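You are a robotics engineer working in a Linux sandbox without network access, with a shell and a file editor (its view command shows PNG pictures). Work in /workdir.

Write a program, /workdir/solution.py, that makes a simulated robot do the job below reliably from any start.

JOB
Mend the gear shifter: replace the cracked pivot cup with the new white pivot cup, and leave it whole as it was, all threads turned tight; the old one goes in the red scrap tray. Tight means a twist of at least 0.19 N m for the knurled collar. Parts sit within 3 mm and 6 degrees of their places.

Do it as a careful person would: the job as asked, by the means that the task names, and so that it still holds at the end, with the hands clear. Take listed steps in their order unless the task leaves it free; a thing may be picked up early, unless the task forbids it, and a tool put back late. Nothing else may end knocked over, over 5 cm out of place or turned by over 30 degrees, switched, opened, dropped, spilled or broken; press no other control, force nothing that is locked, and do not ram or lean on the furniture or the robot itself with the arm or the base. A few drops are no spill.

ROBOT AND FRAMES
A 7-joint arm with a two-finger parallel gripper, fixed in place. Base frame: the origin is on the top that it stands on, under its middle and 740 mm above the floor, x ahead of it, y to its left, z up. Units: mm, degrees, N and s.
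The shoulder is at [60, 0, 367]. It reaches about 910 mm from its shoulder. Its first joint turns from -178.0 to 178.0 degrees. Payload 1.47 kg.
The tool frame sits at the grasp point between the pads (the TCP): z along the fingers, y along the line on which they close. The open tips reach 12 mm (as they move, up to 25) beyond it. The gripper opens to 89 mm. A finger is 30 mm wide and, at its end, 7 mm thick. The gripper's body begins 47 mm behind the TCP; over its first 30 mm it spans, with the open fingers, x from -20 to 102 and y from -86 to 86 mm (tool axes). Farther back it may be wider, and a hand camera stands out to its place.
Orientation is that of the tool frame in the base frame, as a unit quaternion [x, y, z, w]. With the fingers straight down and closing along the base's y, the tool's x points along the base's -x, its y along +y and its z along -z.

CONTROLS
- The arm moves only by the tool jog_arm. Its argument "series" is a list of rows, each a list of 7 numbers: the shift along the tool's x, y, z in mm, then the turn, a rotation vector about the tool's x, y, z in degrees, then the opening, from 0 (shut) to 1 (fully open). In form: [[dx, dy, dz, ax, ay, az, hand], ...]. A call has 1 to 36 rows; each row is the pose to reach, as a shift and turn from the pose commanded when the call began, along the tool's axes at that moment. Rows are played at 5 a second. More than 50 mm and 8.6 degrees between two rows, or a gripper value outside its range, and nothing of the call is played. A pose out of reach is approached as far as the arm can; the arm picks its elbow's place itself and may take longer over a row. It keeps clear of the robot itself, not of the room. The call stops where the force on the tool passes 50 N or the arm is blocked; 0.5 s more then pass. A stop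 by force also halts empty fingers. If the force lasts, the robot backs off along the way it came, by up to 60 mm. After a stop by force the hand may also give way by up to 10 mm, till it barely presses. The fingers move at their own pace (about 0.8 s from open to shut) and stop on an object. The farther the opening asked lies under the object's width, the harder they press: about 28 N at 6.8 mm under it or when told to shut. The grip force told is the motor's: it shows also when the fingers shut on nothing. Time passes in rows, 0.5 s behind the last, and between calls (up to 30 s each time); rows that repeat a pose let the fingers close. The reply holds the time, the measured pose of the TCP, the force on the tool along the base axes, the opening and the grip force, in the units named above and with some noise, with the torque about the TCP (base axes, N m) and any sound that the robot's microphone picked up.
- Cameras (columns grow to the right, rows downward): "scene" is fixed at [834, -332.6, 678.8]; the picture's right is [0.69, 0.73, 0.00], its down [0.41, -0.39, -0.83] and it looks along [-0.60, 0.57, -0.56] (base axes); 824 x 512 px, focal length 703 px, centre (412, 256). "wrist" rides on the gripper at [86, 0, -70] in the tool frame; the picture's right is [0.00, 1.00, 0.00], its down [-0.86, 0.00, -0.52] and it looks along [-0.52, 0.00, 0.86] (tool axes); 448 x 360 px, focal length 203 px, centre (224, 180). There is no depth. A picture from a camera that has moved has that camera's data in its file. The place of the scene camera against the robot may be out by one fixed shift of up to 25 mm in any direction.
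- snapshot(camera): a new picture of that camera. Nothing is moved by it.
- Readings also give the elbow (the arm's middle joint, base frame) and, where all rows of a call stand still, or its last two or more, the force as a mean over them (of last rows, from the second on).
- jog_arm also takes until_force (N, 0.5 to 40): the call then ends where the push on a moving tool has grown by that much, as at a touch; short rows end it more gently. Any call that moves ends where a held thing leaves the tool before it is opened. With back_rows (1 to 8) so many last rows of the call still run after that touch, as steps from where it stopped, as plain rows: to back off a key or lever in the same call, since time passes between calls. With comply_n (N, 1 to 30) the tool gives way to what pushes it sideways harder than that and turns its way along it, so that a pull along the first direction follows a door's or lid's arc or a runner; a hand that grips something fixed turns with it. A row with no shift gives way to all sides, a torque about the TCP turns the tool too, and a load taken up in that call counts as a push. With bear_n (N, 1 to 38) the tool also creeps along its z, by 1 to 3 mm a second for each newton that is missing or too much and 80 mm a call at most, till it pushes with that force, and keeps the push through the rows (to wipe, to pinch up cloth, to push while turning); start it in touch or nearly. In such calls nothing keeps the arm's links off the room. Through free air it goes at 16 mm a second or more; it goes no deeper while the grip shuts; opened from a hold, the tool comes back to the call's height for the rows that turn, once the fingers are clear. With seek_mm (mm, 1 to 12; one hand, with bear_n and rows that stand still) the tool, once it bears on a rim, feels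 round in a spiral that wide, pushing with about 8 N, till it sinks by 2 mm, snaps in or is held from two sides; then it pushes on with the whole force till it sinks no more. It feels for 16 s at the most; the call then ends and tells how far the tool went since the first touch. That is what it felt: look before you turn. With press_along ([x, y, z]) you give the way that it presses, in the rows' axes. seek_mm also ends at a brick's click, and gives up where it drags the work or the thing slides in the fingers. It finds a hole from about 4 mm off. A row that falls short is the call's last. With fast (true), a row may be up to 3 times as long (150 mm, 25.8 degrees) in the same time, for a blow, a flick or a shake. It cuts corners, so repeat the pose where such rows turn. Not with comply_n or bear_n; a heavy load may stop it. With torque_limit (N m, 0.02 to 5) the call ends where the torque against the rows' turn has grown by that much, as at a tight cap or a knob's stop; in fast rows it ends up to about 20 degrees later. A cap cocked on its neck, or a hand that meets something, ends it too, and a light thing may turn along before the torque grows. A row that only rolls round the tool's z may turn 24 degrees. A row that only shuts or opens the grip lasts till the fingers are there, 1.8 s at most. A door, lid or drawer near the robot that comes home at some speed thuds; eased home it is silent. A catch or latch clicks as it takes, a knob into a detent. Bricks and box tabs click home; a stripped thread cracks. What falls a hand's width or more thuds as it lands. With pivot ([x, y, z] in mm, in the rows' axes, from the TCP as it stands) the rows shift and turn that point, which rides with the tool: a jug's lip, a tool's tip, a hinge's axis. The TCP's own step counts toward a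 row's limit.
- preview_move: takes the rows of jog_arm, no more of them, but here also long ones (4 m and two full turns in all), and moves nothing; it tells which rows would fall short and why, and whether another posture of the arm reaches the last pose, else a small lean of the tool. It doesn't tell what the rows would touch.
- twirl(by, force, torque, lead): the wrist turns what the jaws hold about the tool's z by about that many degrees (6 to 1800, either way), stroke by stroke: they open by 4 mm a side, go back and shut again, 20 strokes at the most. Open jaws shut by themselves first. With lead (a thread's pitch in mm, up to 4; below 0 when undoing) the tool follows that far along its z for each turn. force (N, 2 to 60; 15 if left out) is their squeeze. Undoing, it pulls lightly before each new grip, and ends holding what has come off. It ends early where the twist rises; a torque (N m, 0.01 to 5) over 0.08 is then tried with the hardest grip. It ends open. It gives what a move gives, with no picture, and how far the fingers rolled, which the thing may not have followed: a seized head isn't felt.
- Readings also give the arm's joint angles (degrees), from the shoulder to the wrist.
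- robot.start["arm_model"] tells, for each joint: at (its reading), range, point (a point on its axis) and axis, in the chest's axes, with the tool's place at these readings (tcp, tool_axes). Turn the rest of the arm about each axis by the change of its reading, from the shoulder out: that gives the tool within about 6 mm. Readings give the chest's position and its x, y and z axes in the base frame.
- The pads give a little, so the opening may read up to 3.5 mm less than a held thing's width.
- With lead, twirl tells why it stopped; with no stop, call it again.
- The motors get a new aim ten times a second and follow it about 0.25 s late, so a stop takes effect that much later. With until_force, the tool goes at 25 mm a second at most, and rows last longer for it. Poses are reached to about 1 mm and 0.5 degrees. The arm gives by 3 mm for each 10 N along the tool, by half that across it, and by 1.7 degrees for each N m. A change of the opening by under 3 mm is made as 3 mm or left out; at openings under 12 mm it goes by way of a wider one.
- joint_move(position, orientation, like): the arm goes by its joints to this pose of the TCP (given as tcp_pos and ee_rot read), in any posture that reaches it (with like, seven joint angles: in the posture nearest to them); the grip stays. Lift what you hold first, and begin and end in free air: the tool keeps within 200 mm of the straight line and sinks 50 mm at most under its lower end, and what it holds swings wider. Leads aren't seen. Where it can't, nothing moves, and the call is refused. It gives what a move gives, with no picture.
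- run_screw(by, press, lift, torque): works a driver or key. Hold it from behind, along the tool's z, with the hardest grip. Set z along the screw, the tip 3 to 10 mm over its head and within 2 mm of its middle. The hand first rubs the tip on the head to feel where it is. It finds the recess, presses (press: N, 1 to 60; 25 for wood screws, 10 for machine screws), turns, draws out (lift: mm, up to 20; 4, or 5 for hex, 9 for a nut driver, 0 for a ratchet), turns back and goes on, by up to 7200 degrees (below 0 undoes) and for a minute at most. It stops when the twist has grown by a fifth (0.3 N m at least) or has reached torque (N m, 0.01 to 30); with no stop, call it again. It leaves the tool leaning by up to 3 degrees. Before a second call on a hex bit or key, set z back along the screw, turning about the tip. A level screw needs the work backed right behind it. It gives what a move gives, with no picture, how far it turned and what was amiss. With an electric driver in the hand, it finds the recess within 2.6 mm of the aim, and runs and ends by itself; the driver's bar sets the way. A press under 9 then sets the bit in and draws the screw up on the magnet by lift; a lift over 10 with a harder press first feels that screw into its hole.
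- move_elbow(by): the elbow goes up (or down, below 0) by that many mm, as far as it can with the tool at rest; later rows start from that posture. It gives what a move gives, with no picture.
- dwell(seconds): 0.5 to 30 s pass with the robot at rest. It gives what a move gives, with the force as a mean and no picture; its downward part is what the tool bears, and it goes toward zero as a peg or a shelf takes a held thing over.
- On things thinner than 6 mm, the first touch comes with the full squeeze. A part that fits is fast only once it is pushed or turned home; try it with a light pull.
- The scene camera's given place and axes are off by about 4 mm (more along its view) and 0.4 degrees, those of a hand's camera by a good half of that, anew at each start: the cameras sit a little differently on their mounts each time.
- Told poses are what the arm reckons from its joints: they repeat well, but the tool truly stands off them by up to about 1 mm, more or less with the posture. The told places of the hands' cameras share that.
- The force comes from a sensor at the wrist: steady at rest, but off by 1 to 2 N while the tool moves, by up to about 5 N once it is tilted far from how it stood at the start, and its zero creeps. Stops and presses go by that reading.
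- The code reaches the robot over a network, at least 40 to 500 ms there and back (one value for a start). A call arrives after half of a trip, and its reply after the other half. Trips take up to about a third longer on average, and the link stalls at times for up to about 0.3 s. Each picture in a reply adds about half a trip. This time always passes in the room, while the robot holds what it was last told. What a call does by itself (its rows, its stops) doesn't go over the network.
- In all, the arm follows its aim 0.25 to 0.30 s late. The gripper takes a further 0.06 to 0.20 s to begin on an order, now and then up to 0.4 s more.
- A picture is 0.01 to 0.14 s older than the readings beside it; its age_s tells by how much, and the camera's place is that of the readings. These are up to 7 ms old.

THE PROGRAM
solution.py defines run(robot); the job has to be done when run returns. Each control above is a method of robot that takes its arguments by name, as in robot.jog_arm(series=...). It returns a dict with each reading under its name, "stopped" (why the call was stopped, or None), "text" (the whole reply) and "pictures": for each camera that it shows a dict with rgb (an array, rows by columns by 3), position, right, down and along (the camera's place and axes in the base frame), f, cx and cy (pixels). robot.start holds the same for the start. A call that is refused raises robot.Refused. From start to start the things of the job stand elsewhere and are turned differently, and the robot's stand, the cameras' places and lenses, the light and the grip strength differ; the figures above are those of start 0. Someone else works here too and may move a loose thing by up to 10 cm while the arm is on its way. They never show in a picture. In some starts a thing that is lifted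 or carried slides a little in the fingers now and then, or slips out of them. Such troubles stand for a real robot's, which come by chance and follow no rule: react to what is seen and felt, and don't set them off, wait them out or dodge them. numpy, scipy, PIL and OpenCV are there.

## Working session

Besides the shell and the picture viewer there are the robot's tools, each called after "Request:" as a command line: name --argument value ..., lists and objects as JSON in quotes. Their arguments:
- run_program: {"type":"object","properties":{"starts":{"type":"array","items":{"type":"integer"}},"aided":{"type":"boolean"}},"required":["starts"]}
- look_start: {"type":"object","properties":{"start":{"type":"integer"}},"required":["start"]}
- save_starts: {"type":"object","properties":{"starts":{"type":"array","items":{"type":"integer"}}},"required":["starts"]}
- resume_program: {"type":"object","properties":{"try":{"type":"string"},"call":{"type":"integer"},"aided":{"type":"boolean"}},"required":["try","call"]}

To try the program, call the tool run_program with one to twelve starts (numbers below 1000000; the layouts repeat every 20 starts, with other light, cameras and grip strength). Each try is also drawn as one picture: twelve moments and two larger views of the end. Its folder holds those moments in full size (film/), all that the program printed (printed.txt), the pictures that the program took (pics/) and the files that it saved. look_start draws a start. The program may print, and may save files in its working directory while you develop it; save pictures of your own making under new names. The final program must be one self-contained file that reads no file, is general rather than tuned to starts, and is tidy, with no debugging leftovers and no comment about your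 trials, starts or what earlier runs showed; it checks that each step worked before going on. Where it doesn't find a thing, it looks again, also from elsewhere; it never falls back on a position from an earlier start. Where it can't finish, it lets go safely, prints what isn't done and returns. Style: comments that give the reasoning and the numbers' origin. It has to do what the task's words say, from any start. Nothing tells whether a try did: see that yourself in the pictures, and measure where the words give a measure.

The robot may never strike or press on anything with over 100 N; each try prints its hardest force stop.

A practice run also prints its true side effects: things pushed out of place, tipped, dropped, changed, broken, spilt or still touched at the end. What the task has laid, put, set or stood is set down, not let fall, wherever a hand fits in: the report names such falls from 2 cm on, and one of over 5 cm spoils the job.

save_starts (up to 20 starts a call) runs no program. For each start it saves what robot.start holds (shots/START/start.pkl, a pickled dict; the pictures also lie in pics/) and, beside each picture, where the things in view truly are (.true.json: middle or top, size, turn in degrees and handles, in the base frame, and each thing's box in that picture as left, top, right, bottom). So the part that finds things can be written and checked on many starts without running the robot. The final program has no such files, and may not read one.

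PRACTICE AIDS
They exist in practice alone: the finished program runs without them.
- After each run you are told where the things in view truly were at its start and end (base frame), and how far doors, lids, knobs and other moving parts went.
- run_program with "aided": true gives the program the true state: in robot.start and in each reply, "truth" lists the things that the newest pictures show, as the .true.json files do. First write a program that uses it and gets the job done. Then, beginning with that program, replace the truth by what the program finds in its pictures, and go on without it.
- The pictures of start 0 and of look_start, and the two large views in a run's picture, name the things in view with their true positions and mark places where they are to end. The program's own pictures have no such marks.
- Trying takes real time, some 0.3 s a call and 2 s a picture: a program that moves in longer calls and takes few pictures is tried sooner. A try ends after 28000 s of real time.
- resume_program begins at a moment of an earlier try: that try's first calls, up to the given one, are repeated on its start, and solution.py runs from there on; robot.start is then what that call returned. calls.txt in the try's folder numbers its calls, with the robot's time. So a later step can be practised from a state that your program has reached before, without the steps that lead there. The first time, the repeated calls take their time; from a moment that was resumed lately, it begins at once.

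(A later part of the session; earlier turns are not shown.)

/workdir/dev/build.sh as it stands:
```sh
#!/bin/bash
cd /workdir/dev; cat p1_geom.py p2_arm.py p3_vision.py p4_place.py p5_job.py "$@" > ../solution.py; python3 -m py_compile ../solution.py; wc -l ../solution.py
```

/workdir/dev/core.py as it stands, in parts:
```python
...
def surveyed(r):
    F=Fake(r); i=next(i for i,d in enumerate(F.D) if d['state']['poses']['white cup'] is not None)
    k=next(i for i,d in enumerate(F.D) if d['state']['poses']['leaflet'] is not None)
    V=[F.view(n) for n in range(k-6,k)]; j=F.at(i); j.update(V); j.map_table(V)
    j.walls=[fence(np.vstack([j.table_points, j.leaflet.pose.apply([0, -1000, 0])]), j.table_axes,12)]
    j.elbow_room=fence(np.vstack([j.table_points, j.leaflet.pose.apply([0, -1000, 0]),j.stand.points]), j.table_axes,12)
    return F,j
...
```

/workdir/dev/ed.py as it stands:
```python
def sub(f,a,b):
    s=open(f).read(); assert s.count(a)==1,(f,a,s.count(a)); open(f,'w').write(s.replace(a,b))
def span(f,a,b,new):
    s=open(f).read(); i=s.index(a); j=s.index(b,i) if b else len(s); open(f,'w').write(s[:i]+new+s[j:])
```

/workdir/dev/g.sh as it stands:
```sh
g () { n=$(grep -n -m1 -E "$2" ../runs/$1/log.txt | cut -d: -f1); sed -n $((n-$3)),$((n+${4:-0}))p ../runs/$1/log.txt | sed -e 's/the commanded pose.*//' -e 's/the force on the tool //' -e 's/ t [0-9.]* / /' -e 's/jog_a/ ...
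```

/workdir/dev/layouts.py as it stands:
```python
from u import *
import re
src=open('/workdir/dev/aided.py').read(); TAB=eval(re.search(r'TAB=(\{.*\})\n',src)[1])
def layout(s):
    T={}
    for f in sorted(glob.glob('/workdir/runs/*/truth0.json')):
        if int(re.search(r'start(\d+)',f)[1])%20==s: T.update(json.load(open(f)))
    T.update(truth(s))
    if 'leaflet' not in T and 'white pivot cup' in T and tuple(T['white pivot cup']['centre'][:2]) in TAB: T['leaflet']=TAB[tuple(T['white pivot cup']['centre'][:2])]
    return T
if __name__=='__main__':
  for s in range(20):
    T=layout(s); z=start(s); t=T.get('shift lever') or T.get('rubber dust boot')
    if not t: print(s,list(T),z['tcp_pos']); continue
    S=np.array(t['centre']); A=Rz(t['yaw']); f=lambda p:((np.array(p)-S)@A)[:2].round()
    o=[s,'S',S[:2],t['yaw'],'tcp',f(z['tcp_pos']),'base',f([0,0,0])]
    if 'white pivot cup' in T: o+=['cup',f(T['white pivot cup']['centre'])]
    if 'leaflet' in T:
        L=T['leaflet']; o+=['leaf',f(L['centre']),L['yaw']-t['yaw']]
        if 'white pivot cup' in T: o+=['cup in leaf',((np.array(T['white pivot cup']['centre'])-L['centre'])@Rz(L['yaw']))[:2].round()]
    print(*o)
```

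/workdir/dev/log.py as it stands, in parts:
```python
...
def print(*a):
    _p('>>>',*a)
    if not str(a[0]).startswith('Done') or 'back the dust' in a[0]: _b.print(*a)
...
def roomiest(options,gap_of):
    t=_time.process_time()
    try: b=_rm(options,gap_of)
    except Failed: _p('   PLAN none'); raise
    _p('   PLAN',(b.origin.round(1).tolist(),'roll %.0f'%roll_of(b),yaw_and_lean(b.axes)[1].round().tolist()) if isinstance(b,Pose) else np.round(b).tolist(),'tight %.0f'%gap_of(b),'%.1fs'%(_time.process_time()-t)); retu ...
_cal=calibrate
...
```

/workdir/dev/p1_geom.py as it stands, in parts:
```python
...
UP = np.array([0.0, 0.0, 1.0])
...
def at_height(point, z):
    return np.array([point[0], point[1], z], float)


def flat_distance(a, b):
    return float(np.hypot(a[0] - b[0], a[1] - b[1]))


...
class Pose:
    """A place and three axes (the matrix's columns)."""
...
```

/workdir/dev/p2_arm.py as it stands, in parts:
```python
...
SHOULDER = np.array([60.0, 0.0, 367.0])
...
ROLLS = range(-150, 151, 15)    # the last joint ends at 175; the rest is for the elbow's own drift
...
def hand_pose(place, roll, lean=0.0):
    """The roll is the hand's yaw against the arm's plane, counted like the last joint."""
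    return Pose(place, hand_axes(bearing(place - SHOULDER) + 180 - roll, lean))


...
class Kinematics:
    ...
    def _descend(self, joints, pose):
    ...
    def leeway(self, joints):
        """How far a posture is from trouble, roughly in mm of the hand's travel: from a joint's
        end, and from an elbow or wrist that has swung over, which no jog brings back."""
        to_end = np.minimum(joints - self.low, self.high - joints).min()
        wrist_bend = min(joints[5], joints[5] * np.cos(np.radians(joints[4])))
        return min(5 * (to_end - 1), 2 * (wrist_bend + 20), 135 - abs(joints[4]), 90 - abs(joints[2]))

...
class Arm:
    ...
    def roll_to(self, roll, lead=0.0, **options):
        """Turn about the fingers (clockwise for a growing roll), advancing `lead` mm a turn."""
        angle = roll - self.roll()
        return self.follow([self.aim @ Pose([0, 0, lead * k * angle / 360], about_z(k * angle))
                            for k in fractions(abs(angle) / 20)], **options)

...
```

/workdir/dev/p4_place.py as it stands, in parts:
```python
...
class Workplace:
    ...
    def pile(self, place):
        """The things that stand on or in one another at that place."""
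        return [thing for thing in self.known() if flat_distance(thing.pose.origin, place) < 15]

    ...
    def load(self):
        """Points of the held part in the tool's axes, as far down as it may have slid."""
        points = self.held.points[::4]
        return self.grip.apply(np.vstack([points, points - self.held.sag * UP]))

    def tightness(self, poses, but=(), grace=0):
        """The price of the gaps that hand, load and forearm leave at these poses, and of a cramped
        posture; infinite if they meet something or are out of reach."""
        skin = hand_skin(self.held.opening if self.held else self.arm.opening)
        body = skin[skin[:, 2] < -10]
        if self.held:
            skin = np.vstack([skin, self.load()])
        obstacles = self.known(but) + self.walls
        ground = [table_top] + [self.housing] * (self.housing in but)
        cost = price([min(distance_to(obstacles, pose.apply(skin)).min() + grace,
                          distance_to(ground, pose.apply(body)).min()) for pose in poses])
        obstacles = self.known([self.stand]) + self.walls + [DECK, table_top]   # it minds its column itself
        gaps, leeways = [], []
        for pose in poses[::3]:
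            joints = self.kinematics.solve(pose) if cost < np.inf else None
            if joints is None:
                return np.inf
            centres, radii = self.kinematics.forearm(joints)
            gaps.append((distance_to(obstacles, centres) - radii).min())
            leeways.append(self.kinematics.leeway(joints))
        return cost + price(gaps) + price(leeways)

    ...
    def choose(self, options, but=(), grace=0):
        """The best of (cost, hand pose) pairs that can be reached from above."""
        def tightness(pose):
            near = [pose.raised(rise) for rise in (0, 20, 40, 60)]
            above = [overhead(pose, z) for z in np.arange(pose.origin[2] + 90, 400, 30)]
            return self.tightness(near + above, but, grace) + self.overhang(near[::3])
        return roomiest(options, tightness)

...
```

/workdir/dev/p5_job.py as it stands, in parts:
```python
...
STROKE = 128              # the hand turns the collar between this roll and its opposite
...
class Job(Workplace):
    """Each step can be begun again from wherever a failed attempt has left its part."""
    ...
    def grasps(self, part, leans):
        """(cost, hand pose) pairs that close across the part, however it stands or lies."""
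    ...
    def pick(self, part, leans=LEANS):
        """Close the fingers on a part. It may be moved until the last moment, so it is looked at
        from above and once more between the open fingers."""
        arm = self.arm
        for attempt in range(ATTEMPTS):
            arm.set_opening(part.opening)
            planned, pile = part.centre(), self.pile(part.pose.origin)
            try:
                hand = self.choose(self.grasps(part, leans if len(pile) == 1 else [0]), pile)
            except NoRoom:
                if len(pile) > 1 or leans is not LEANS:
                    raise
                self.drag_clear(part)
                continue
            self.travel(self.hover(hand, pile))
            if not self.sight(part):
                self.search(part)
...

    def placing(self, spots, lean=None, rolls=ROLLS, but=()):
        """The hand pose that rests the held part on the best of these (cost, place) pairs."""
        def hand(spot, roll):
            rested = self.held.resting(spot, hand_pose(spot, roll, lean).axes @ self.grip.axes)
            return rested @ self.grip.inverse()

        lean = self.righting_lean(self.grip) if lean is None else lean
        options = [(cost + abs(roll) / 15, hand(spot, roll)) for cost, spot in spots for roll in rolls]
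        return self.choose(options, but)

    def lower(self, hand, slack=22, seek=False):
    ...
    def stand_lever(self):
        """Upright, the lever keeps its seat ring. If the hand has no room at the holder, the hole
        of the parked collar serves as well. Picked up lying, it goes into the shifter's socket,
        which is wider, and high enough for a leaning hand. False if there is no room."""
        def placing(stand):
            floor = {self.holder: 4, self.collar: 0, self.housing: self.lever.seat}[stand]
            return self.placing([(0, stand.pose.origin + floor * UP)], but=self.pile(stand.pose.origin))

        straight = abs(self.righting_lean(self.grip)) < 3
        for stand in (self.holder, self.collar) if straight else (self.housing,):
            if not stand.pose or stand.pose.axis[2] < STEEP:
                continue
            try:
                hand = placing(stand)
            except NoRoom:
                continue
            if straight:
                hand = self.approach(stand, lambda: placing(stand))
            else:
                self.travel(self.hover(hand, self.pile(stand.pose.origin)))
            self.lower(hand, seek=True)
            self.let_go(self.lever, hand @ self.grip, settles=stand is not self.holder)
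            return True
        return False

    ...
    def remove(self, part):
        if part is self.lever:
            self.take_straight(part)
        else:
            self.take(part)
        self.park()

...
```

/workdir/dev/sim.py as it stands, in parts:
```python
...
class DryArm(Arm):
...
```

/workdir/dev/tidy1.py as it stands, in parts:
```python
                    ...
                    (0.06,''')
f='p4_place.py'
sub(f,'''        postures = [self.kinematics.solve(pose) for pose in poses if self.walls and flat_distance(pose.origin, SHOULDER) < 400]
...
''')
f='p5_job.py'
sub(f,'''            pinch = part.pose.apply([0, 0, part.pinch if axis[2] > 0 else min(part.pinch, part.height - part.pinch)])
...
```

View /workdir/runs/027_start876517/film.png

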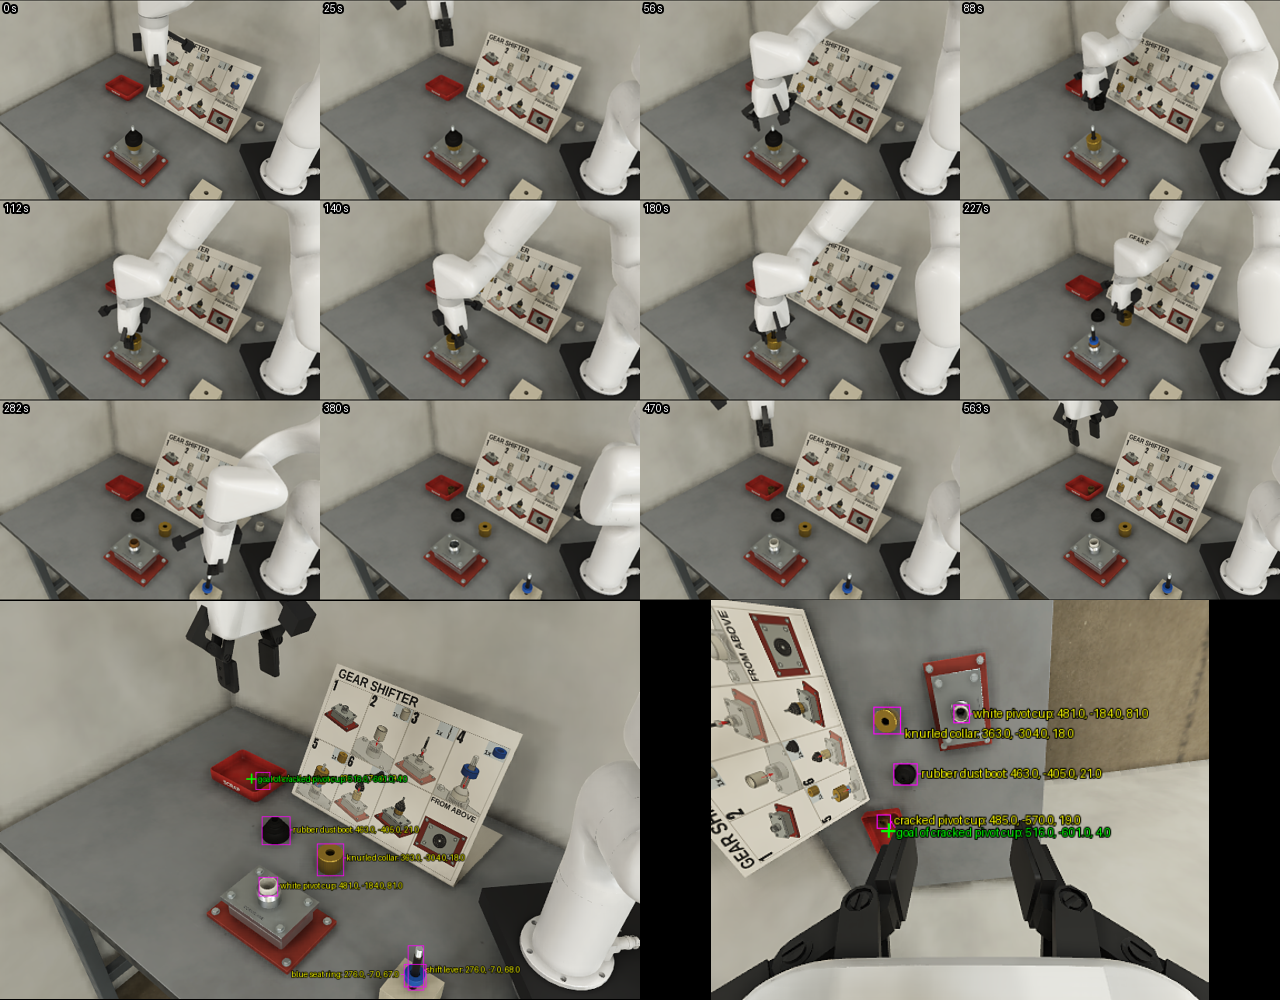

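View /tmp/a.png

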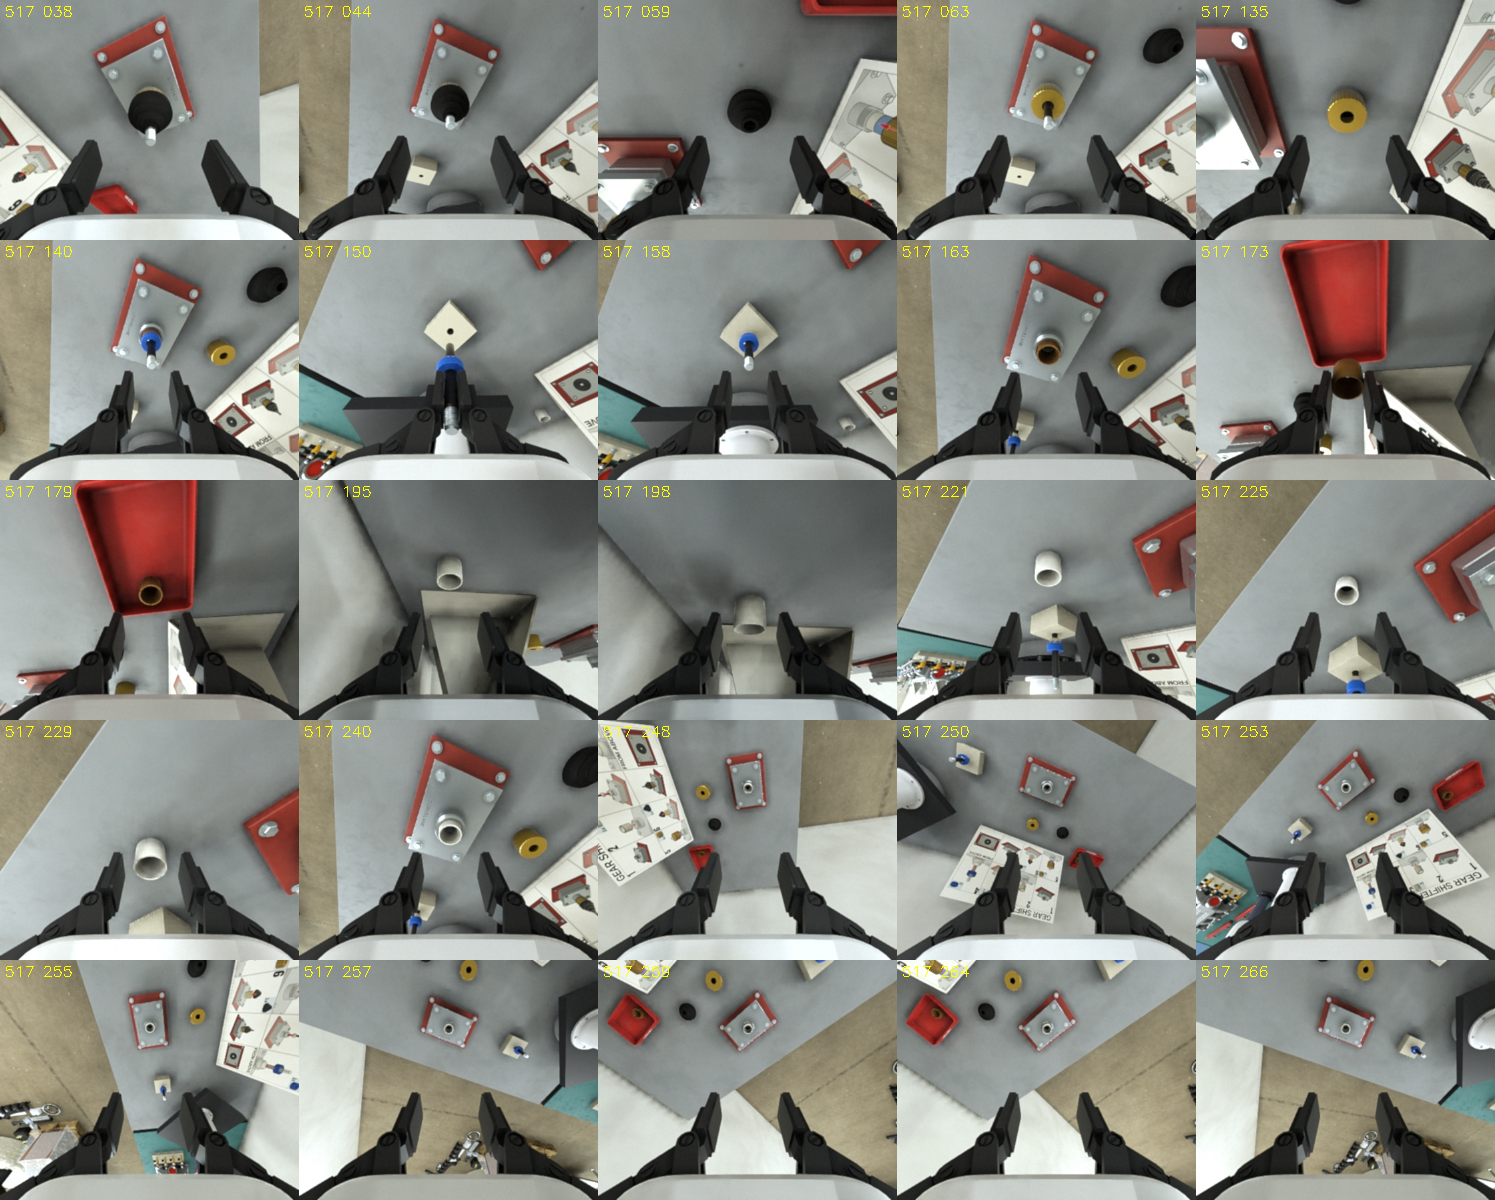

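```bash
cd /workdir/dev; cat > t17.py <<'EOF'
from core import *
seen=pickle.load(open('/tmp/seen.pkl','rb'))
F,j=surveyed('025_start177'); K=j.kinematics
print(K.low,K.high)
for r in (205,212,216,220,230,240,260):
    o=[]
    for z in (109,130,150,170,190,210,230,260,290,320,350):
        h=hand_pose(np.array([60.+r,0,z]),0)
        q=K._descend(np.array([0,10,0,130,0,40,0.]),h)
        o.append('None' if q is None else '%.0f(%.1f)'%(K.leeway(q),q[3]))
    print(r,*o)
for s in range(20):
    F,j=surveyed(seen[s]); 
    print(s,'holder',j.holder.pose and (j.holder.pose.origin.round(), round(flat_distance(j.holder.pose.origin,SHOULDER))),'housing',round(flat_distance(j.housing.pose.origin,SHOULDER)),'cup',round(flat_distance(j.new_cup.pose.origin,SHOULDER)),'tray',round(flat_distance(j.tray.pose.origin,SHOULDER)))
EOF
python3 t17.py
```

```text
[-175. -116. -175.   -3. -175.  -95. -175.] [175. 118. 175. 181. 175. 178. 175.]
205 -10(181.9) -10(182.0) -7(181.4) -1(180.3) 7(178.5) 18(176.5) 29(174.1) 49(170.1) 72(165.7) 90(160.9) 90(155.9)
212 -3(180.5) -3(180.6) -0(180.0) 5(179.0) 13(177.4) 23(175.5) 35(173.1) 54(169.2) 76(164.9) 90(160.2) 90(155.2)
216 1(179.8) 1(179.8) 4(179.3) 9(178.2) 17(176.7) 26(174.8) 38(172.5) 57(168.7) 78(164.4) 90(159.7) 90(154.8)
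220 5(179.0) 5(179.0) 8(178.5) 13(177.5) 20(176.0) 29(174.1) 40(171.9) 59(168.1) 81(163.9) 90(159.3) 90(154.4)
230 15(177.0) 15(177.1) 17(176.6) 22(175.6) 29(174.2) 38(172.4) 48(170.4) 66(166.7) 87(162.6) 90(158.1) 90(153.3)
240 24(175.1) 24(175.1) 27(174.7) 31(173.8) 38(172.4) 46(170.8) 56(168.8) 74(165.3) 90(161.3) 90(156.9) 90(152.2)
260 44(171.3) 44(171.3) 46(170.9) 49(170.1) 56(168.9) 63(167.3) 73(165.5) 89(162.2) 90(158.5) 90(154.3) 90(149.7)
0 holder (array([650., 110.,   0.]), 600) housing 332 cup 504 tray 361
1 holder (array([600., 110.,   0.]), 551) housing 285 cup 452 tray 360
2 holder (array([650.,  60.,   0.]), 593) housing 322 cup 500 tray 310
3 holder (array([ 465., -312.,    0.]), 511) housing 242 cup 662 tray 329
4 holder (array([  10., -651.,    0.]), 652) housing 386 cup 534 tray 210
5 holder (array([200., 191.,   0.]), 236) housing 461 cup 290 tray 730
6 holder (array([   8., -650.,    0.]), 652) housing 386 cup 504 tray 213
7 holder (array([199.,  92.,   0.]), 166) housing 425 cup 305 tray 745
8 holder (array([  11., -650.,    0.]), 652) housing 386 cup 698 tray 208
9 holder (array([600.,  62.,   0.]), 544) housing 273 cup 572 tray 313
10 holder (array([ 467., -311.,    0.]), 513) housing 242 cup 378 tray 327
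11 holder (array([ 467., -311.,    0.]), 512) housing 242 cup 344 tray 329
12 holder (array([600.,  10.,   0.]), 540) housing 270 cup 458 tray 264
13 holder (array([650.,  60.,   0.]), 593) housing 323 cup 510 tray 311
14 holder (array([ 467., -312.,    0.]), 512) housing 242 cup 683 tray 330
15 holder (array([ 78., 205.,   0.]), 206) housing 455 cup 246 tray 756
16 holder (array([  10., -652.,    0.]), 654) housing 388 cup 617 tray 209
17 holder (array([276.,  -7.,   0.]), 217) housing 460 cup 295 tray 753
18 holder (array([650., 110.,   0.]), 600) housing 332 cup 378 tray 361
19 holder (array([650., 110.,   0.]), 600) housing 332 cup 599 tray 359
```

```bash
cd /workdir/dev && python3 - <<'EOF'
from ed import *
f='p4_place.py'
sub(f,'''        posture; infinite if they meet something or are out of reach."""''','''        posture; infinite if they meet something or are out of reach. `grace` adds to the room."""''')
sub(f,'''            leeways.append(self.kinematics.leeway(joints))''','''            leeways.append(self.kinematics.leeway(joints) + grace)''')
f='p5_job.py'
sub(f,'''self.grasps(part, leans if len(pile) == 1 else [0])''','''self.grasps(part, [0] if self.housing in pile else leans)''')
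sub(f,'''    def placing(self, spots, lean=None, rolls=ROLLS, but=()):''','''    def placing(self, spots, lean=None, rolls=ROLLS, but=(), grace=0):''')
sub(f,'''        return self.choose(options, but)
''','''        return self.choose(options, but, grace)
''')
sub(f,'''        def placing(stand):
            floor = {self.holder: 4, self.collar: 0, self.housing: self.lever.seat}[stand]
            return self.placing([(0, stand.pose.origin + floor * UP)], but=self.pile(stand.pose.origin))
''','''        def placing(stand, grace=0):
            place = stand.pose.origin
            floor = {self.holder: 4, self.collar: 0, self.housing: self.lever.seat}[stand]
            return self.placing([(0, place + floor * UP)], but=self.pile(place), grace=grace)
''')
sub(f,'''                hand = placing(stand)
            except''','''                hand = placing(stand, -6 * straight)    # with room to spare: it has to be fetched again
            except''')
EOF
cat > t18.py <<'EOF'
from core import *
exec(open('sim.py').read().split('if os.environ')[0].split('from core import *')[1])
seen=pickle.load(open('/tmp/seen.pkl','rb'))
for s in map(int,sys.argv[1:]):
    F,j=surveyed(seen[s]); j.arm=DryArm(j); j.held=None
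    for p in (j.old_cup,j.lever,j.collar,j.boot): p.pose=Pose(at_height(j.housing.pose.origin,p.seat))
    j.sight=lambda t:True; j.search=lambda t:None; j.unscrew=lambda:j.arm.roll_to(-STROKE); j.screw=lambda:None
    for p in (j.boot,j.collar,j.lever): j.remove(p)
    print(s,[t.name for t in j.pile(j.lever.pose.origin)],flush=True)
EOF
seq 0 19 | xargs -P 2 -n 10 python3 t18.py | sort -n
```

```text
0 ['lever holder', 'lever']
1 ['lever holder', 'lever']
2 ['lever holder', 'lever']
3 ['lever holder', 'lever']
4 ['lever holder', 'lever']
5 ['lever holder', 'lever']
6 ['lever holder', 'lever']
7 ['collar', 'lever']
8 ['lever holder', 'lever']
9 ['lever holder', 'lever']
10 ['lever holder', 'lever']
11 ['lever holder', 'lever']
12 ['lever holder', 'lever']
13 ['lever holder', 'lever']
14 ['lever holder', 'lever']
15 ['collar', 'lever']
16 ['lever holder', 'lever']
17 ['collar', 'lever']
18 ['lever holder', 'lever']
19 ['lever holder', 'lever']
```

```bash
cd /workdir/dev && cat > lean.py <<'EOF'

_pl=Job.placing
Job.placing=lambda s,*a,grace=0,**k:_pl(s,*a,**k)
_gr=Job.grasps
def _grasps(s,part,leans):
    if part is s.lever and len(leans)>1: leans=leans[1:]
    return _gr(s,part,leans)
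Job.grasps=_grasps
EOF
./build.sh log.py lean.py
```

```text
1815 ../solution.py
```

Request:
run_program --starts '[876517,185,187,189]' --aided true

```text
start 876517: the program ran to its end; ended at 2 s after 1 calls; force stops 0; side effects: none; picture: runs/028_start876517/film.png
truly, at the start (base frame, mm): white pivot cup middle [-6.0, -284.0, 15.0], turned 104.0 degrees; shift lever middle [481.0, -184.0, 102.0], turned 135.0 degrees; rubber dust boot middle [481.0, -184.0, 121.0], turned 135.0 degrees; knurled collar middle [481.0, -184.0, 94.0], turned 135.0 degrees; scrap top [516.0, -601.0, 4.0], turned 135.0 degrees; leaflet middle [210.0, -443.0, 133.0], turned 132.0 degrees; lever holder middle [276.0, -7.0, 20.0], turned 135.0 degrees
truly, at the end (base frame, mm): white pivot cup middle [-6.0, -284.0, 15.0], turned 104.0 degrees; shift lever middle [481.0, -184.0, 102.0], turned 135.0 degrees; rubber dust boot middle [481.0, -184.0, 121.0], turned 135.0 degrees; knurled collar middle [481.0, -184.0, 94.0], turned 135.0 degrees; scrap top [516.0, -601.0, 4.0], turned 135.0 degrees
(_time.process_time()-t)); return b
                                                                                                                                         ~~~~~~~~^^^
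    return _wrapfunc(a, 'round', decimals=decimals, out=out)
    return _wrapit(obj, method, *args, **kwds)
    result = getattr(arr, method)(*args, **kwds)
TypeError: loop of ufunc does not support argument 0 of type Pose which has no callable rint method

cpu 0 snaps 0

start 185: the program ran to its end; ended at 1 s after 1 calls; force stops 0; side effects: none; picture: runs/028_start185/film.png
truly, at the start (base frame, mm): white pivot cup middle [330.0, 108.0, 15.0], turned 102.0 degrees; shift lever middle [470.0, 210.0, 102.0], turned 180.0 degrees; rubber dust boot middle [470.0, 210.0, 121.0], turned 180.0 degrees; knurled collar middle [470.0, 210.0, 94.0], turned 180.0 degrees; scrap top [790.0, -60.0, 4.0], turned 180.0 degrees
truly, at the end (base frame, mm): white pivot cup middle [330.0, 108.0, 15.0], turned 102.0 degrees; shift lever middle [470.0, 210.0, 102.0], turned 180.0 degrees; rubber dust boot middle [470.0, 210.0, 121.0], turned 180.0 degrees; knurled collar middle [470.0, 210.0, 94.0], turned 180.0 degrees; scrap top [790.0, -60.0, 4.0], turned 180.0 degrees
(_time.process_time()-t)); return b
                                                                                                                                         ~~~~~~~~^^^
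    return _wrapfunc(a, 'round', decimals=decimals, out=out)
    return _wrapit(obj, method, *args, **kwds)
    result = getattr(arr, method)(*args, **kwds)
TypeError: loop of ufunc does not support argument 0 of type Pose which has no callable rint method

cpu 0 snaps 0

start 187: the program ran to its end; ended at 2 s after 1 calls; force stops 0; side effects: none; picture: runs/028_start187/film.png
truly, at the start (base frame, mm): white pivot cup middle [227.0, -255.0, 15.0], turned 160.0 degrees; shift lever middle [470.0, 110.0, 102.0], turned 180.0 degrees; rubber dust boot middle [470.0, 110.0, 121.0], turned -180.0 degrees; knurled collar middle [470.0, 110.0, 94.0], turned 180.0 degrees; scrap top [790.0, -160.0, 4.0], turned -180.0 degrees; lever holder middle [200.0, 90.0, 20.0], turned -180.0 degrees
truly, at the end (base frame, mm): white pivot cup middle [227.0, -255.0, 15.0], turned 160.0 degrees; shift lever middle [470.0, 110.0, 102.0], turned 180.0 degrees; rubber dust boot middle [470.0, 110.0, 121.0], turned -180.0 degrees; knurled collar middle [470.0, 110.0, 94.0], turned 180.0 degrees; scrap top [790.0, -160.0, 4.0], turned -180.0 degrees
(_time.process_time()-t)); return b
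                                                                                                                                         ~~~~~~~~^^^
    return _wrapfunc(a, 'round', decimals=decimals, out=out)
    return _wrapit(obj, method, *args, **kwds)
    result = getattr(arr, method)(*args, **kwds)
TypeError: loop of ufunc does not support argument 0 of type Pose which has no callable rint method

cpu 0 snaps 0

start 189: the program ran to its end; ended at 2 s after 1 calls; force stops 0; side effects: none; picture: runs/028_start189/film.png
truly, at the start (base frame, mm): white pivot cup middle [606.0, 166.0, 15.0], turned 135.0 degrees; shift lever middle [330.0, 40.0, 102.0], turned 0.0 degrees; rubber dust boot middle [330.0, 40.0, 121.0], turned 0.0 degrees; knurled collar middle [330.0, 40.0, 94.0], turned 0.0 degrees; scrap top [10.0, 310.0, 4.0], turned 0.0 degrees; lever holder middle [600.0, 60.0, 20.0], turned 0.0 degrees
truly, at the end (base frame, mm): white pivot cup middle [606.0, 166.0, 15.0], turned 135.0 degrees; shift lever middle [330.0, 40.0, 102.0], turned 0.0 degrees; rubber dust boot middle [330.0, 40.0, 121.0], turned 0.0 degrees; knurled collar middle [330.0, 40.0, 94.0], turned 0.0 degrees; scrap top [10.0, 310.0, 4.0], turned 0.0 degrees
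(_time.process_time()-t)); return b
                                                                                                                                         ~~~~~~~~^^^
    return _wrapfunc(a, 'round', decimals=decimals, out=out)
    return _wrapit(obj, method, *args, **kwds)
    result = getattr(arr, method)(*args, **kwds)
TypeError: loop of ufunc does not support argument 0 of type Pose which has no callable rint method

cpu 0 snaps 0
```

```bash
cd /workdir/dev && python3 - <<'EOF'
from ed import *
sub('log.py',"else np.round(b).tolist(),'tight","else b[0].origin.round().tolist() if isinstance(b[0],Pose) else np.round(b).tolist(),'tight")
EOF
./build.sh log.py lean.py
```

```text
1815 ../solution.py
```

Request:
run_program --starts '[876517,185,187,189]' --aided true

```text
start 876517: the program ran to its end; ended at 788 s after 344 calls; force stops 0; side effects: none; picture: runs/029_start876517/film.png
truly, at the start (base frame, mm): white pivot cup middle [-6.0, -284.0, 15.0], turned 104.0 degrees; shift lever middle [481.0, -184.0, 102.0], turned 135.0 degrees; rubber dust boot middle [481.0, -184.0, 121.0], turned 135.0 degrees; knurled collar middle [481.0, -184.0, 94.0], turned 135.0 degrees; scrap top [516.0, -601.0, 4.0], turned 135.0 degrees; leaflet middle [210.0, -443.0, 133.0], turned 132.0 degrees; lever holder middle [276.0, -7.0, 20.0], turned 135.0 degrees
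truly, at the end (base frame, mm): shift lever middle [481.0, -184.0, 102.0], turned 140.0 degrees; rubber dust boot middle [481.0, -184.0, 121.0], turned 137.0 degrees; knurled collar middle [481.0, -184.0, 94.0], turned 3.0 degrees; cracked pivot cup middle [486.0, -570.0, 19.0], turned 105.0 degrees; lever holder middle [276.0, -7.0, 20.0], turned 135.0 degrees; leaflet middle [210.0, -443.0, 133.0], turned 132.0 degrees
Done: put back the dust boot.
cpu 50 snaps 52

start 185: the program ran to its end; ended at 569 s after 279 calls; force stops 0; side effects: none; picture: runs/029_start185/film.png
truly, at the start (base frame, mm): white pivot cup middle [330.0, 108.0, 15.0], turned 102.0 degrees; shift lever middle [470.0, 210.0, 102.0], turned 180.0 degrees; rubber dust boot middle [470.0, 210.0, 121.0], turned 180.0 degrees; knurled collar middle [470.0, 210.0, 94.0], turned 180.0 degrees; scrap top [790.0, -60.0, 4.0], turned 180.0 degrees
truly, at the end (base frame, mm): shift lever middle [470.0, 210.0, 102.0], turned 179.0 degrees; rubber dust boot middle [470.0, 210.0, 121.0], turned 179.0 degrees; knurled collar middle [470.0, 210.0, 94.0], turned 50.0 degrees; cracked pivot cup middle [769.0, -60.0, 19.0], turned 148.0 degrees; scrap top [790.0, -60.0, 4.0], turned 180.0 degrees; lever holder middle [200.0, 190.0, 20.0], turned 180.0 degrees; leaflet middle [457.0, -132.0, 133.0], turned -168.0 degrees
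Done: put back the dust boot.
cpu 23 snaps 39

start 187: the program ran to its end; ended at 668 s after 330 calls; force stops 0; side effects: none; picture: runs/029_start187/film.png
truly, at the start (base frame, mm): white pivot cup middle [227.0, -255.0, 15.0], turned 160.0 degrees; shift lever middle [470.0, 110.0, 102.0], turned 180.0 degrees; rubber dust boot middle [470.0, 110.0, 121.0], turned -180.0 degrees; knurled collar middle [470.0, 110.0, 94.0], turned 180.0 degrees; scrap top [790.0, -160.0, 4.0], turned -180.0 degrees; lever holder middle [200.0, 90.0, 20.0], turned -180.0 degrees
truly, at the end (base frame, mm): shift lever middle [470.0, 110.0, 102.0], turned -180.0 degrees; rubber dust boot middle [470.0, 110.0, 121.0], turned 180.0 degrees; knurled collar middle [470.0, 110.0, 94.0], turned 44.0 degrees; cracked pivot cup middle [767.0, -145.0, 19.0], turned 94.0 degrees; scrap top [790.0, -160.0, 4.0], turned 180.0 degrees; lever holder middle [200.0, 90.0, 20.0], turned -180.0 degrees; leaflet middle [486.0, -268.0, 133.0], turned -178.0 degrees
Done: put back the dust boot.
cpu 33 snaps 44

start 189: the program ran to its end; ended at 781 s after 370 calls; force stops 0; side effects: none; picture: runs/029_start189/film.png
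truly, at the start (base frame, mm): white pivot cup middle [606.0, 166.0, 15.0], turned 135.0 degrees; shift lever middle [330.0, 40.0, 102.0], turned 0.0 degrees; rubber dust boot middle [330.0, 40.0, 121.0], turned 0.0 degrees; knurled collar middle [330.0, 40.0, 94.0], turned 0.0 degrees; scrap top [10.0, 310.0, 4.0], turned 0.0 degrees; lever holder middle [600.0, 60.0, 20.0], turned 0.0 degrees
truly, at the end (base frame, mm): shift lever middle [330.0, 40.0, 102.0], turned 89.0 degrees; rubber dust boot middle [330.0, 40.0, 121.0], turned 1.0 degrees; knurled collar middle [330.0, 40.0, 94.0], turned -131.0 degrees; cracked pivot cup middle [9.0, 311.0, 19.0], turned 91.0 degrees; scrap top [10.0, 310.0, 4.0], turned 0.0 degrees; lever holder middle [600.0, 60.0, 20.0], turned 0.0 degrees; leaflet middle [338.0, 416.0, 133.0], turned 0.0 degrees
Attempt 1 failed: the part slipped out of the fingers.
Done: put back the dust boot.
cpu 65 snaps 59
```

```bash
cd /workdir/dev && python3 sum.py 029 | head -4; . ./g.sh; g 029_start876517 "Done: put in the white" 0 48 | cut -c1-150; g 029_start189 "slipped" 8 3
```

```text
029_start185 steps 9 Tz 0.31 F 6 gaps | seek5 search6:lever
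029_start187 steps 9 Tz 0.33 F 7 gaps 4:17 | search3:lever short4 [5 D it found no way there; nothing moved] seek5 search6:lever
029_start189 steps 9 Tz 0.33 F 4 gaps 0:65 1:30 2:27 3:17 3:28 3:45 5:24 6:36 6:88 6:30 6:88 6:27 6:88 6:27 6:17 6:29 6:17 6:54 7:26 7:43 8:29 | [5 the part slipped out of the fingers.] search5:white cup search5:white cup search5:white cup search6:lever
029_start876517 steps 9 Tz 0.33 F 3 gaps 3:78 3:78 4:46 5:19 5:22 5:24 5:40 | search5:white cup [5 D it found no way there; nothing moved] search6:lever
>>> Done: put in the white cup.
  > pick lever
#227   [481.5, -183.8, 170.3] yaw 156 lean 0 0 F [0.53, -0.35, -0.01] w 32.8 0.1 q [-23, 12, 0, 130, 0, 38, 0]
   PLAN ([280.9, -7.8, 108.3], 'roll 0', [0.0, -15.0, -0.0]) tight 0 0.3s
   PLAN [221.0, 0.0] tight 0 0.1s
#228   [280.8, -7.5, 221.1] yaw 178 lean -0 -15 F [1.2, -0.4, 0.4] w 32.8 0.0 q [-10, -29, 8, 161, 4, 64, -3]
#229 joint  [281.3, -7.7, 221.5] yaw 178 lean -0 -15 F [0.8, -0.2, 0.2] w 32.8 0.0 q [-2, -29, 0, 160, 0, 64, 0]
#230   [281.3, -7.7, 186.7] yaw 178 lean -0 -15 F [0.8, -0.5, 0.3] w 32.8 0.1 q [-2, -23, 0, 163, 0, 55, 0]
#231 snap 38 wrist
   FIT lever 1 views [276.0, -7.5, 4.0] tilt 0.0 yaw 22 q 0.63
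#232   [281.3, -7.7, 186.7] yaw 178 lean -0 -15 F [1.0, -0.5, 0.4] w 32.8 0.1 q [-2, -23, 0, 163, 0, 55, 0]
#233  {'until_force': 4} [281.4, -7.7, 108.6] yaw 178 lean 0 -15 F [0.7, -0.2, 0.6] w 32.8 0.0 q [-2, -5, 0, 166, 0, 35, 0]
#234 snap 39 wrist
   FIT lever 1 views [275.0, -7.6, 4.0] tilt 0.0 yaw 22 q 0.61
#235   [280.1, -7.6, 108.4] yaw 178 lean 0 -15 F [0.8, -0.2, 0.4] w 32.8 0.2 q [-2, -6, 0, 166, 0, 35, 0]
#236   [280.2, -7.6, 108.5] yaw 178 lean -0 -15 F [0.82, -0.22, 0.46] w 12.0 27.7 q [-2, -6, 0, 166, 0, 35, 0]
#237  {'until_force': 15} [280.2, -7.7, 189.6] yaw 178 lean -0 -15 F [0.5, -0.4, -1.3] w 12.0 27.7 q [-2, -24, 0, 163, 0, 56, 0]
  > park
   PLAN ([486.3, -185.6, 141.8], 'roll 0', [-0.0, -15.0, 0.0]) tight 0 0.0s
   PLAN [279.0, 0.0] tight 0 0.1s
#238   [486.7, -185.8, 249.5] yaw 157 lean -0 -15 F [0.9, -0.5, -1.0] w 12.0 27.7 q [-14, 16, -10, 109, 3, 71, -2]
#239 joint  [486.6, -185.3, 248.7] yaw 157 lean -0 -15 F [0.6, -0.3, -1.0] w 12.0 28.3 q [-24, 15, 0, 109, 0, 70, 0]
#240   [486.7, -185.5, 244.2] yaw 157 lean -0 -15 F [0.5, -0.2, -1.1] w 12.0 28.0 q [-24, 16, 0, 109, 0, 70, 0]
  > lower
#241   [486.6, -185.5, 244.5] yaw 157 lean -0 -15 F [0.58, -0.21, -1.06] w 12.0 27.8 q [-24, 16, 0, 109, 0, 70, 0]
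#242  {'until_force': 4} [486.2, -185.5, 169.6] yaw 157 lean -0 -15 F [-0.2, 0.0, 0.7] w 12.0 27.9 q [-23, 22, 0, 114, 0, 59, 0] stopped in row 32: ch
#243 snap 40 wrist
      T white pivot cup [481.0, -184.0, 81.0] -160.0 1 [66.0, 95.0]
      T shift lever [482.0, -184.0, 102.0] 140.0 1 [37.0, 166.0]
      T blue seat ring [482.0, -184.0, 101.0] 139.0 1 [95.0, 107.0]
   FIT lever 1 views [481.8, -183.8, 36.6] tilt 0.3 yaw 1 q 0.65
  > let_go lever
#244   [486.1, -185.5, 169.5] yaw 157 lean -0 -15 F [0.43, -0.28, 0.47] w 32.8 0.0 q [-23, 22, 0, 114, 0, 59, 0]
#245   [485.9, -185.1, 229.5] yaw 157 lean -0 -15 F [0.8, -0.1, 0.3] w 32.8 0.1 q [-23, 17, 0, 111, 0, 68, 0]
  > search lever
  > inspect lever
   PLAN ([481.6, -183.5, 211.7], 'roll -100', [0.0, 0.0, 0.0]) tight 3 0.0s
   PLAN [230.0, 0.0] tight 0 0.1s
#246   [481.2, -184.3, 230.1] yaw -103 lean -0 0 F [0.3, -0.5, 0.1] w 32.8 0.1 q [-30, 6, 6, 128, -1, 47, -100]
#247   [481.8, -183.4, 211.7] yaw -104 lean -0 0 F [0.6, -0.8, 0.2] w 32.8 0.0 q [-29, 8, 6, 128, -1, 44, -99]
#248 snap 41 wrist
      T white pivot cup [481.0, -184.0, 81.0] -160.0 0 [66.0, 95.0]
      T shift lever [481.0, -184.0, 102.0] 140.0 1 [37.0, 166.0]
      T blue seat ring [481.0, -184.0, 101.0] 139.0 0 [95.0, 107.0]
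   PLAN ([481.6, -183.5, 211.7], 'roll 0', [0.0, 0.0, 0.0]) tight 3 0.0s
   PLAN [247.0, 0.0] tight 0 0.1s
#249   [481.7, -183.1, 246.1] yaw 156 lean -0 -0 F [0.1, -0.7, 0.2] w 32.8 0.1 q [-25, 4, 1, 126, 0, 50, 0]
#250   [481.6, -183.9, 211.8] yaw 156 lean -0 -0 F [0.5, -1.1, 0.8] w 32.8 0.0 q [-25, 8, 1, 128, 0, 44, 0]
#251 snap 42 wrist
   FIT white cup 1 views [606.9, 165.0, 0.0] tilt 0.0 yaw 0 q 0.80
#156   [607.2, 165.5, 45.2] yaw -133 lean 0 0 F [-0.6, 0.5, 0.6] w 51.2 0.1 q [16, 45, 1, 102, -1, 33, -30]
#157   [606.8, 164.4, 45.3] yaw -133 lean 0 0 F [-0.67, 0.75, 0.99] w 30.0 27.9 q [16, 45, 1, 102, -1, 33, -30]
#158  {'until_force': 15} [607.1, 164.6, 105.3] yaw -133 lean 0 0 F [-0.8, 0.4, 0.0] w 30.0 27.8 q [16, 37, 1, 104, -1, 39, -30]
   PLAN ([330.8, 39.8, 111.0], 'roll 0', [0.0, 0.0, 0.0]) tight 0 0.0s
   PLAN [202.0, 0.0] tight 13 1.7s
#159   [355.7, 51.4, 162.2] yaw -167 lean 0 0 F [-0.5, 0.4, 0.4] w 0.0 20.0 q [14, -14, -5, 163, -2, 30, -2] heard: thud stopped in row 16: the held thing left the t
#160 dwell {'seconds': 1.0} [355.7, 51.4, 162.2] yaw -167 lean 0 0 F [-0.59, 0.67, 0.42] w 0.0 20.4 q [14, -14, -5, 163, -2, 30, -2]
>>> Attempt 1 failed: the part slipped out of the fingers.
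  > regroup
#161   [355.7, 51.3, 162.1] yaw -167 lean 0 0 F [-0.58, 0.7, 0.44] w 20.0 0.0 q [14, -14, -5, 163, -2, 30, -2]
#162   [355.3, 51.2, 215.5] yaw -167 lean 0 0 F [-0.7, 0.6, 0.6] w 20.0 0.0 q [14, -24, -4, 160, -2, 43, -1]
```

```bash
cd /workdir/dev && python3 sum.py 024 025 | head -24 | cut -c1-170; grep -n -B2 -A2 -E "tight (65|88|54)" ../runs/029_start189/log.txt | cut -c1-170
```

```text
024_start160 steps 9 Tz 0.32 F 7 gaps | seek5
024_start161 steps 9 Tz 0.31 F 6 gaps | seek5
024_start162 steps 9 Tz 0.33 F 7 gaps | seek5
024_start163 steps 9 Tz 0.35 F 4 gaps |
024_start164 steps 9 Tz 0.33 F 3 gaps 4:21 |
024_start165 steps 9 Tz 0.31 F 8 gaps | search5:white cup seek5
024_start166 steps 9 Tz 0.31 F 3 gaps 4:23 |
024_start167 steps 9 Tz 0.31 F 4 gaps | search3:lever [5 D it found no way there; nothing moved]
024_start168 steps 9 Tz 0.31 F 3 gaps 4:22 |
024_start169 steps 9 Tz 0.31 F 5 gaps 0:62 1:29 2:26 2:41 3:16 3:27 3:45 6:16 6:45 7:41 8:28 |
024_start170 steps 9 Tz 0.31 F 4 gaps | search5:white cup
024_start171 steps 9 Tz 0.32 F 7 gaps | seek5
025_start172 steps 9 Tz 0.32 F 7 gaps 5:16 | seek5
025_start173 steps 9 Tz 0.32 F 2 gaps | straighten0
025_start174 steps 9 Tz 0.32 F 7 gaps 4:17 5:36 | seek5
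025_start175 steps 9 Tz 0.33 F 3 gaps 4:57 | search3:lever search5:white cup
025_start176 steps 9 Tz 0.31 F 7 gaps 4:23 | seek5
025_start177 steps 9 Tz 0.35 F 3 gaps 4:46 5:15 5:58 | straighten0 search3:lever search5:white cup [5 the hand has no room there.] [5 D it found no way there; nothing mov
025_start178 steps 9 Tz 0.31 F 7 gaps | seek5
025_start179 steps 9 Tz 0.31 F 3 gaps |
025_start180 steps 9 Tz 0.32 F 4 gaps |
025_start181 steps 9 Tz 0.33 F 5 gaps 0:46 3:27 6:27 7:21 |
025_start182 steps 9 Tz -0.05 0.32 F 3 gaps 8:15 | search5:white cup [7 the part slipped out of the fingers.] search7:collar search7:collar [8 the part slipped out of the
025_start183 steps 9 Tz 0.33 F 2 gaps |
34-  > find leaflet
35-   FIT leaflet 6 views [339.8, 417.3, 0.0] tilt 0.0 yaw 1 q 0.82
36:   PLAN [480.0, -200.0] tight 65 0.2s
37-#22 jog_a  t 38.7 [380.5, 238.5, 480.2] yaw 72 lean 0 -0 F [0.4, -0.2, 0.0] Tz 0.0 w 88.8 0.1 q [-11, -20, 38, 106, 12, 89, 133]
38-#23 joint  t 40.5 [380.1, 238.6, 480.0] yaw 73 lean 0 0 F [-0.2, -0.2, 0.3] Tz 0.0 w 88.8 0.1 q [35, -14, 2, 107, 0, 88, 144]
--
450-  > search lever
451-  > inspect lever
452:   PLAN ([330.8, 39.8, 211.8], 'roll -100', [0.0, 0.0, 0.0]) tight 88 0.7s
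453-   PLAN [220.0, 200.0] tight 30 1.2s
454-#272 jog_a  t 565.7 [330.3, 39.2, 220.7] yaw -72 lean -0 -0 F [-0.5, 1.1, -0.1] Tz 0.0 w 33.2 0.0 q [-1, -31, 10, 164, 7, 47, -106]
--
458-      T shift lever [330.0, 40.0, 102.0] 89.0 0 [37.0, 166.0]
459-      T blue seat ring [330.0, 40.0, 101.0] 89.0 0 [95.0, 107.0]
460:   PLAN ([330.8, 39.8, 211.8], 'roll 0', [0.0, 0.0, 0.0]) tight 88 0.7s
461-   PLAN [212.0, 200.0] tight 27 1.8s
462-#276 jog_a  t 573.6 [302.3, 233.0, 211.8] yaw -93 lean -0 -0 F [-0.6, 1.0, 0.1] Tz 0.0 w 33.2 0.2 q [21, -16, 23, 153, 9, 42, -50]
--
464-#278 jog_a  t 577.8 [330.9, 39.6, 211.7] yaw -172 lean 0 -0 F [-0.6, 0.9, 0.1] Tz 0.0 w 33.2 0.1 q [13, -29, -5, 165, -3, 45, 2]
465-#279 snap 49 wrist
466:   PLAN ([330.8, 39.8, 211.8], 'roll 100', [0.0, 0.0, 0.0]) tight 88 0.7s
467-   PLAN [212.0, 200.0] tight 27 1.9s
468-#280 jog_a  t 583.7 [302.5, 232.9, 211.5] yaw 167 lean -0 0 F [-0.8, 1.0, 0.1] Tz 0.0 w 33.2 0.0 q [24, -16, 20, 153, 8, 42, 51]
--
488-#293 jog_a {'until_force': 15} t 614.3 [330.6, 39.6, 245.5] yaw -172 lean -0 -0 F [-0.6, 0.8, -1.4] Tz -0.01 w 12.0 27.4 q [8, -34, 0, 162, 0, 53, 0]
489-   PLAN ([330.8, 39.8, 142.5], 'roll 0', [0.0, 0.0, 0.0]) tight 17 0.4s
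490:   PLAN [245.0, 200.0] tight 54 0.8s
491-#294 jog_a  t 620.2 [331.1, 39.2, 245.4] yaw -172 lean 0 0 F [-1.2, 0.6, -1.5] Tz -0.01 w 12.0 27.9 q [8, -34, 0, 162, 0, 52, 0]
492-  > lower
```

```bash
cd /workdir/dev && ./build.sh && cp ../solution.py old/final_v25.py && tail -5 ../solution.py && awk 'length>110' ../solution.py | wc -l
```

```text
1719 ../solution.py
        self.withdraw()


def run(robot):
    Job(robot).mend()
0
```

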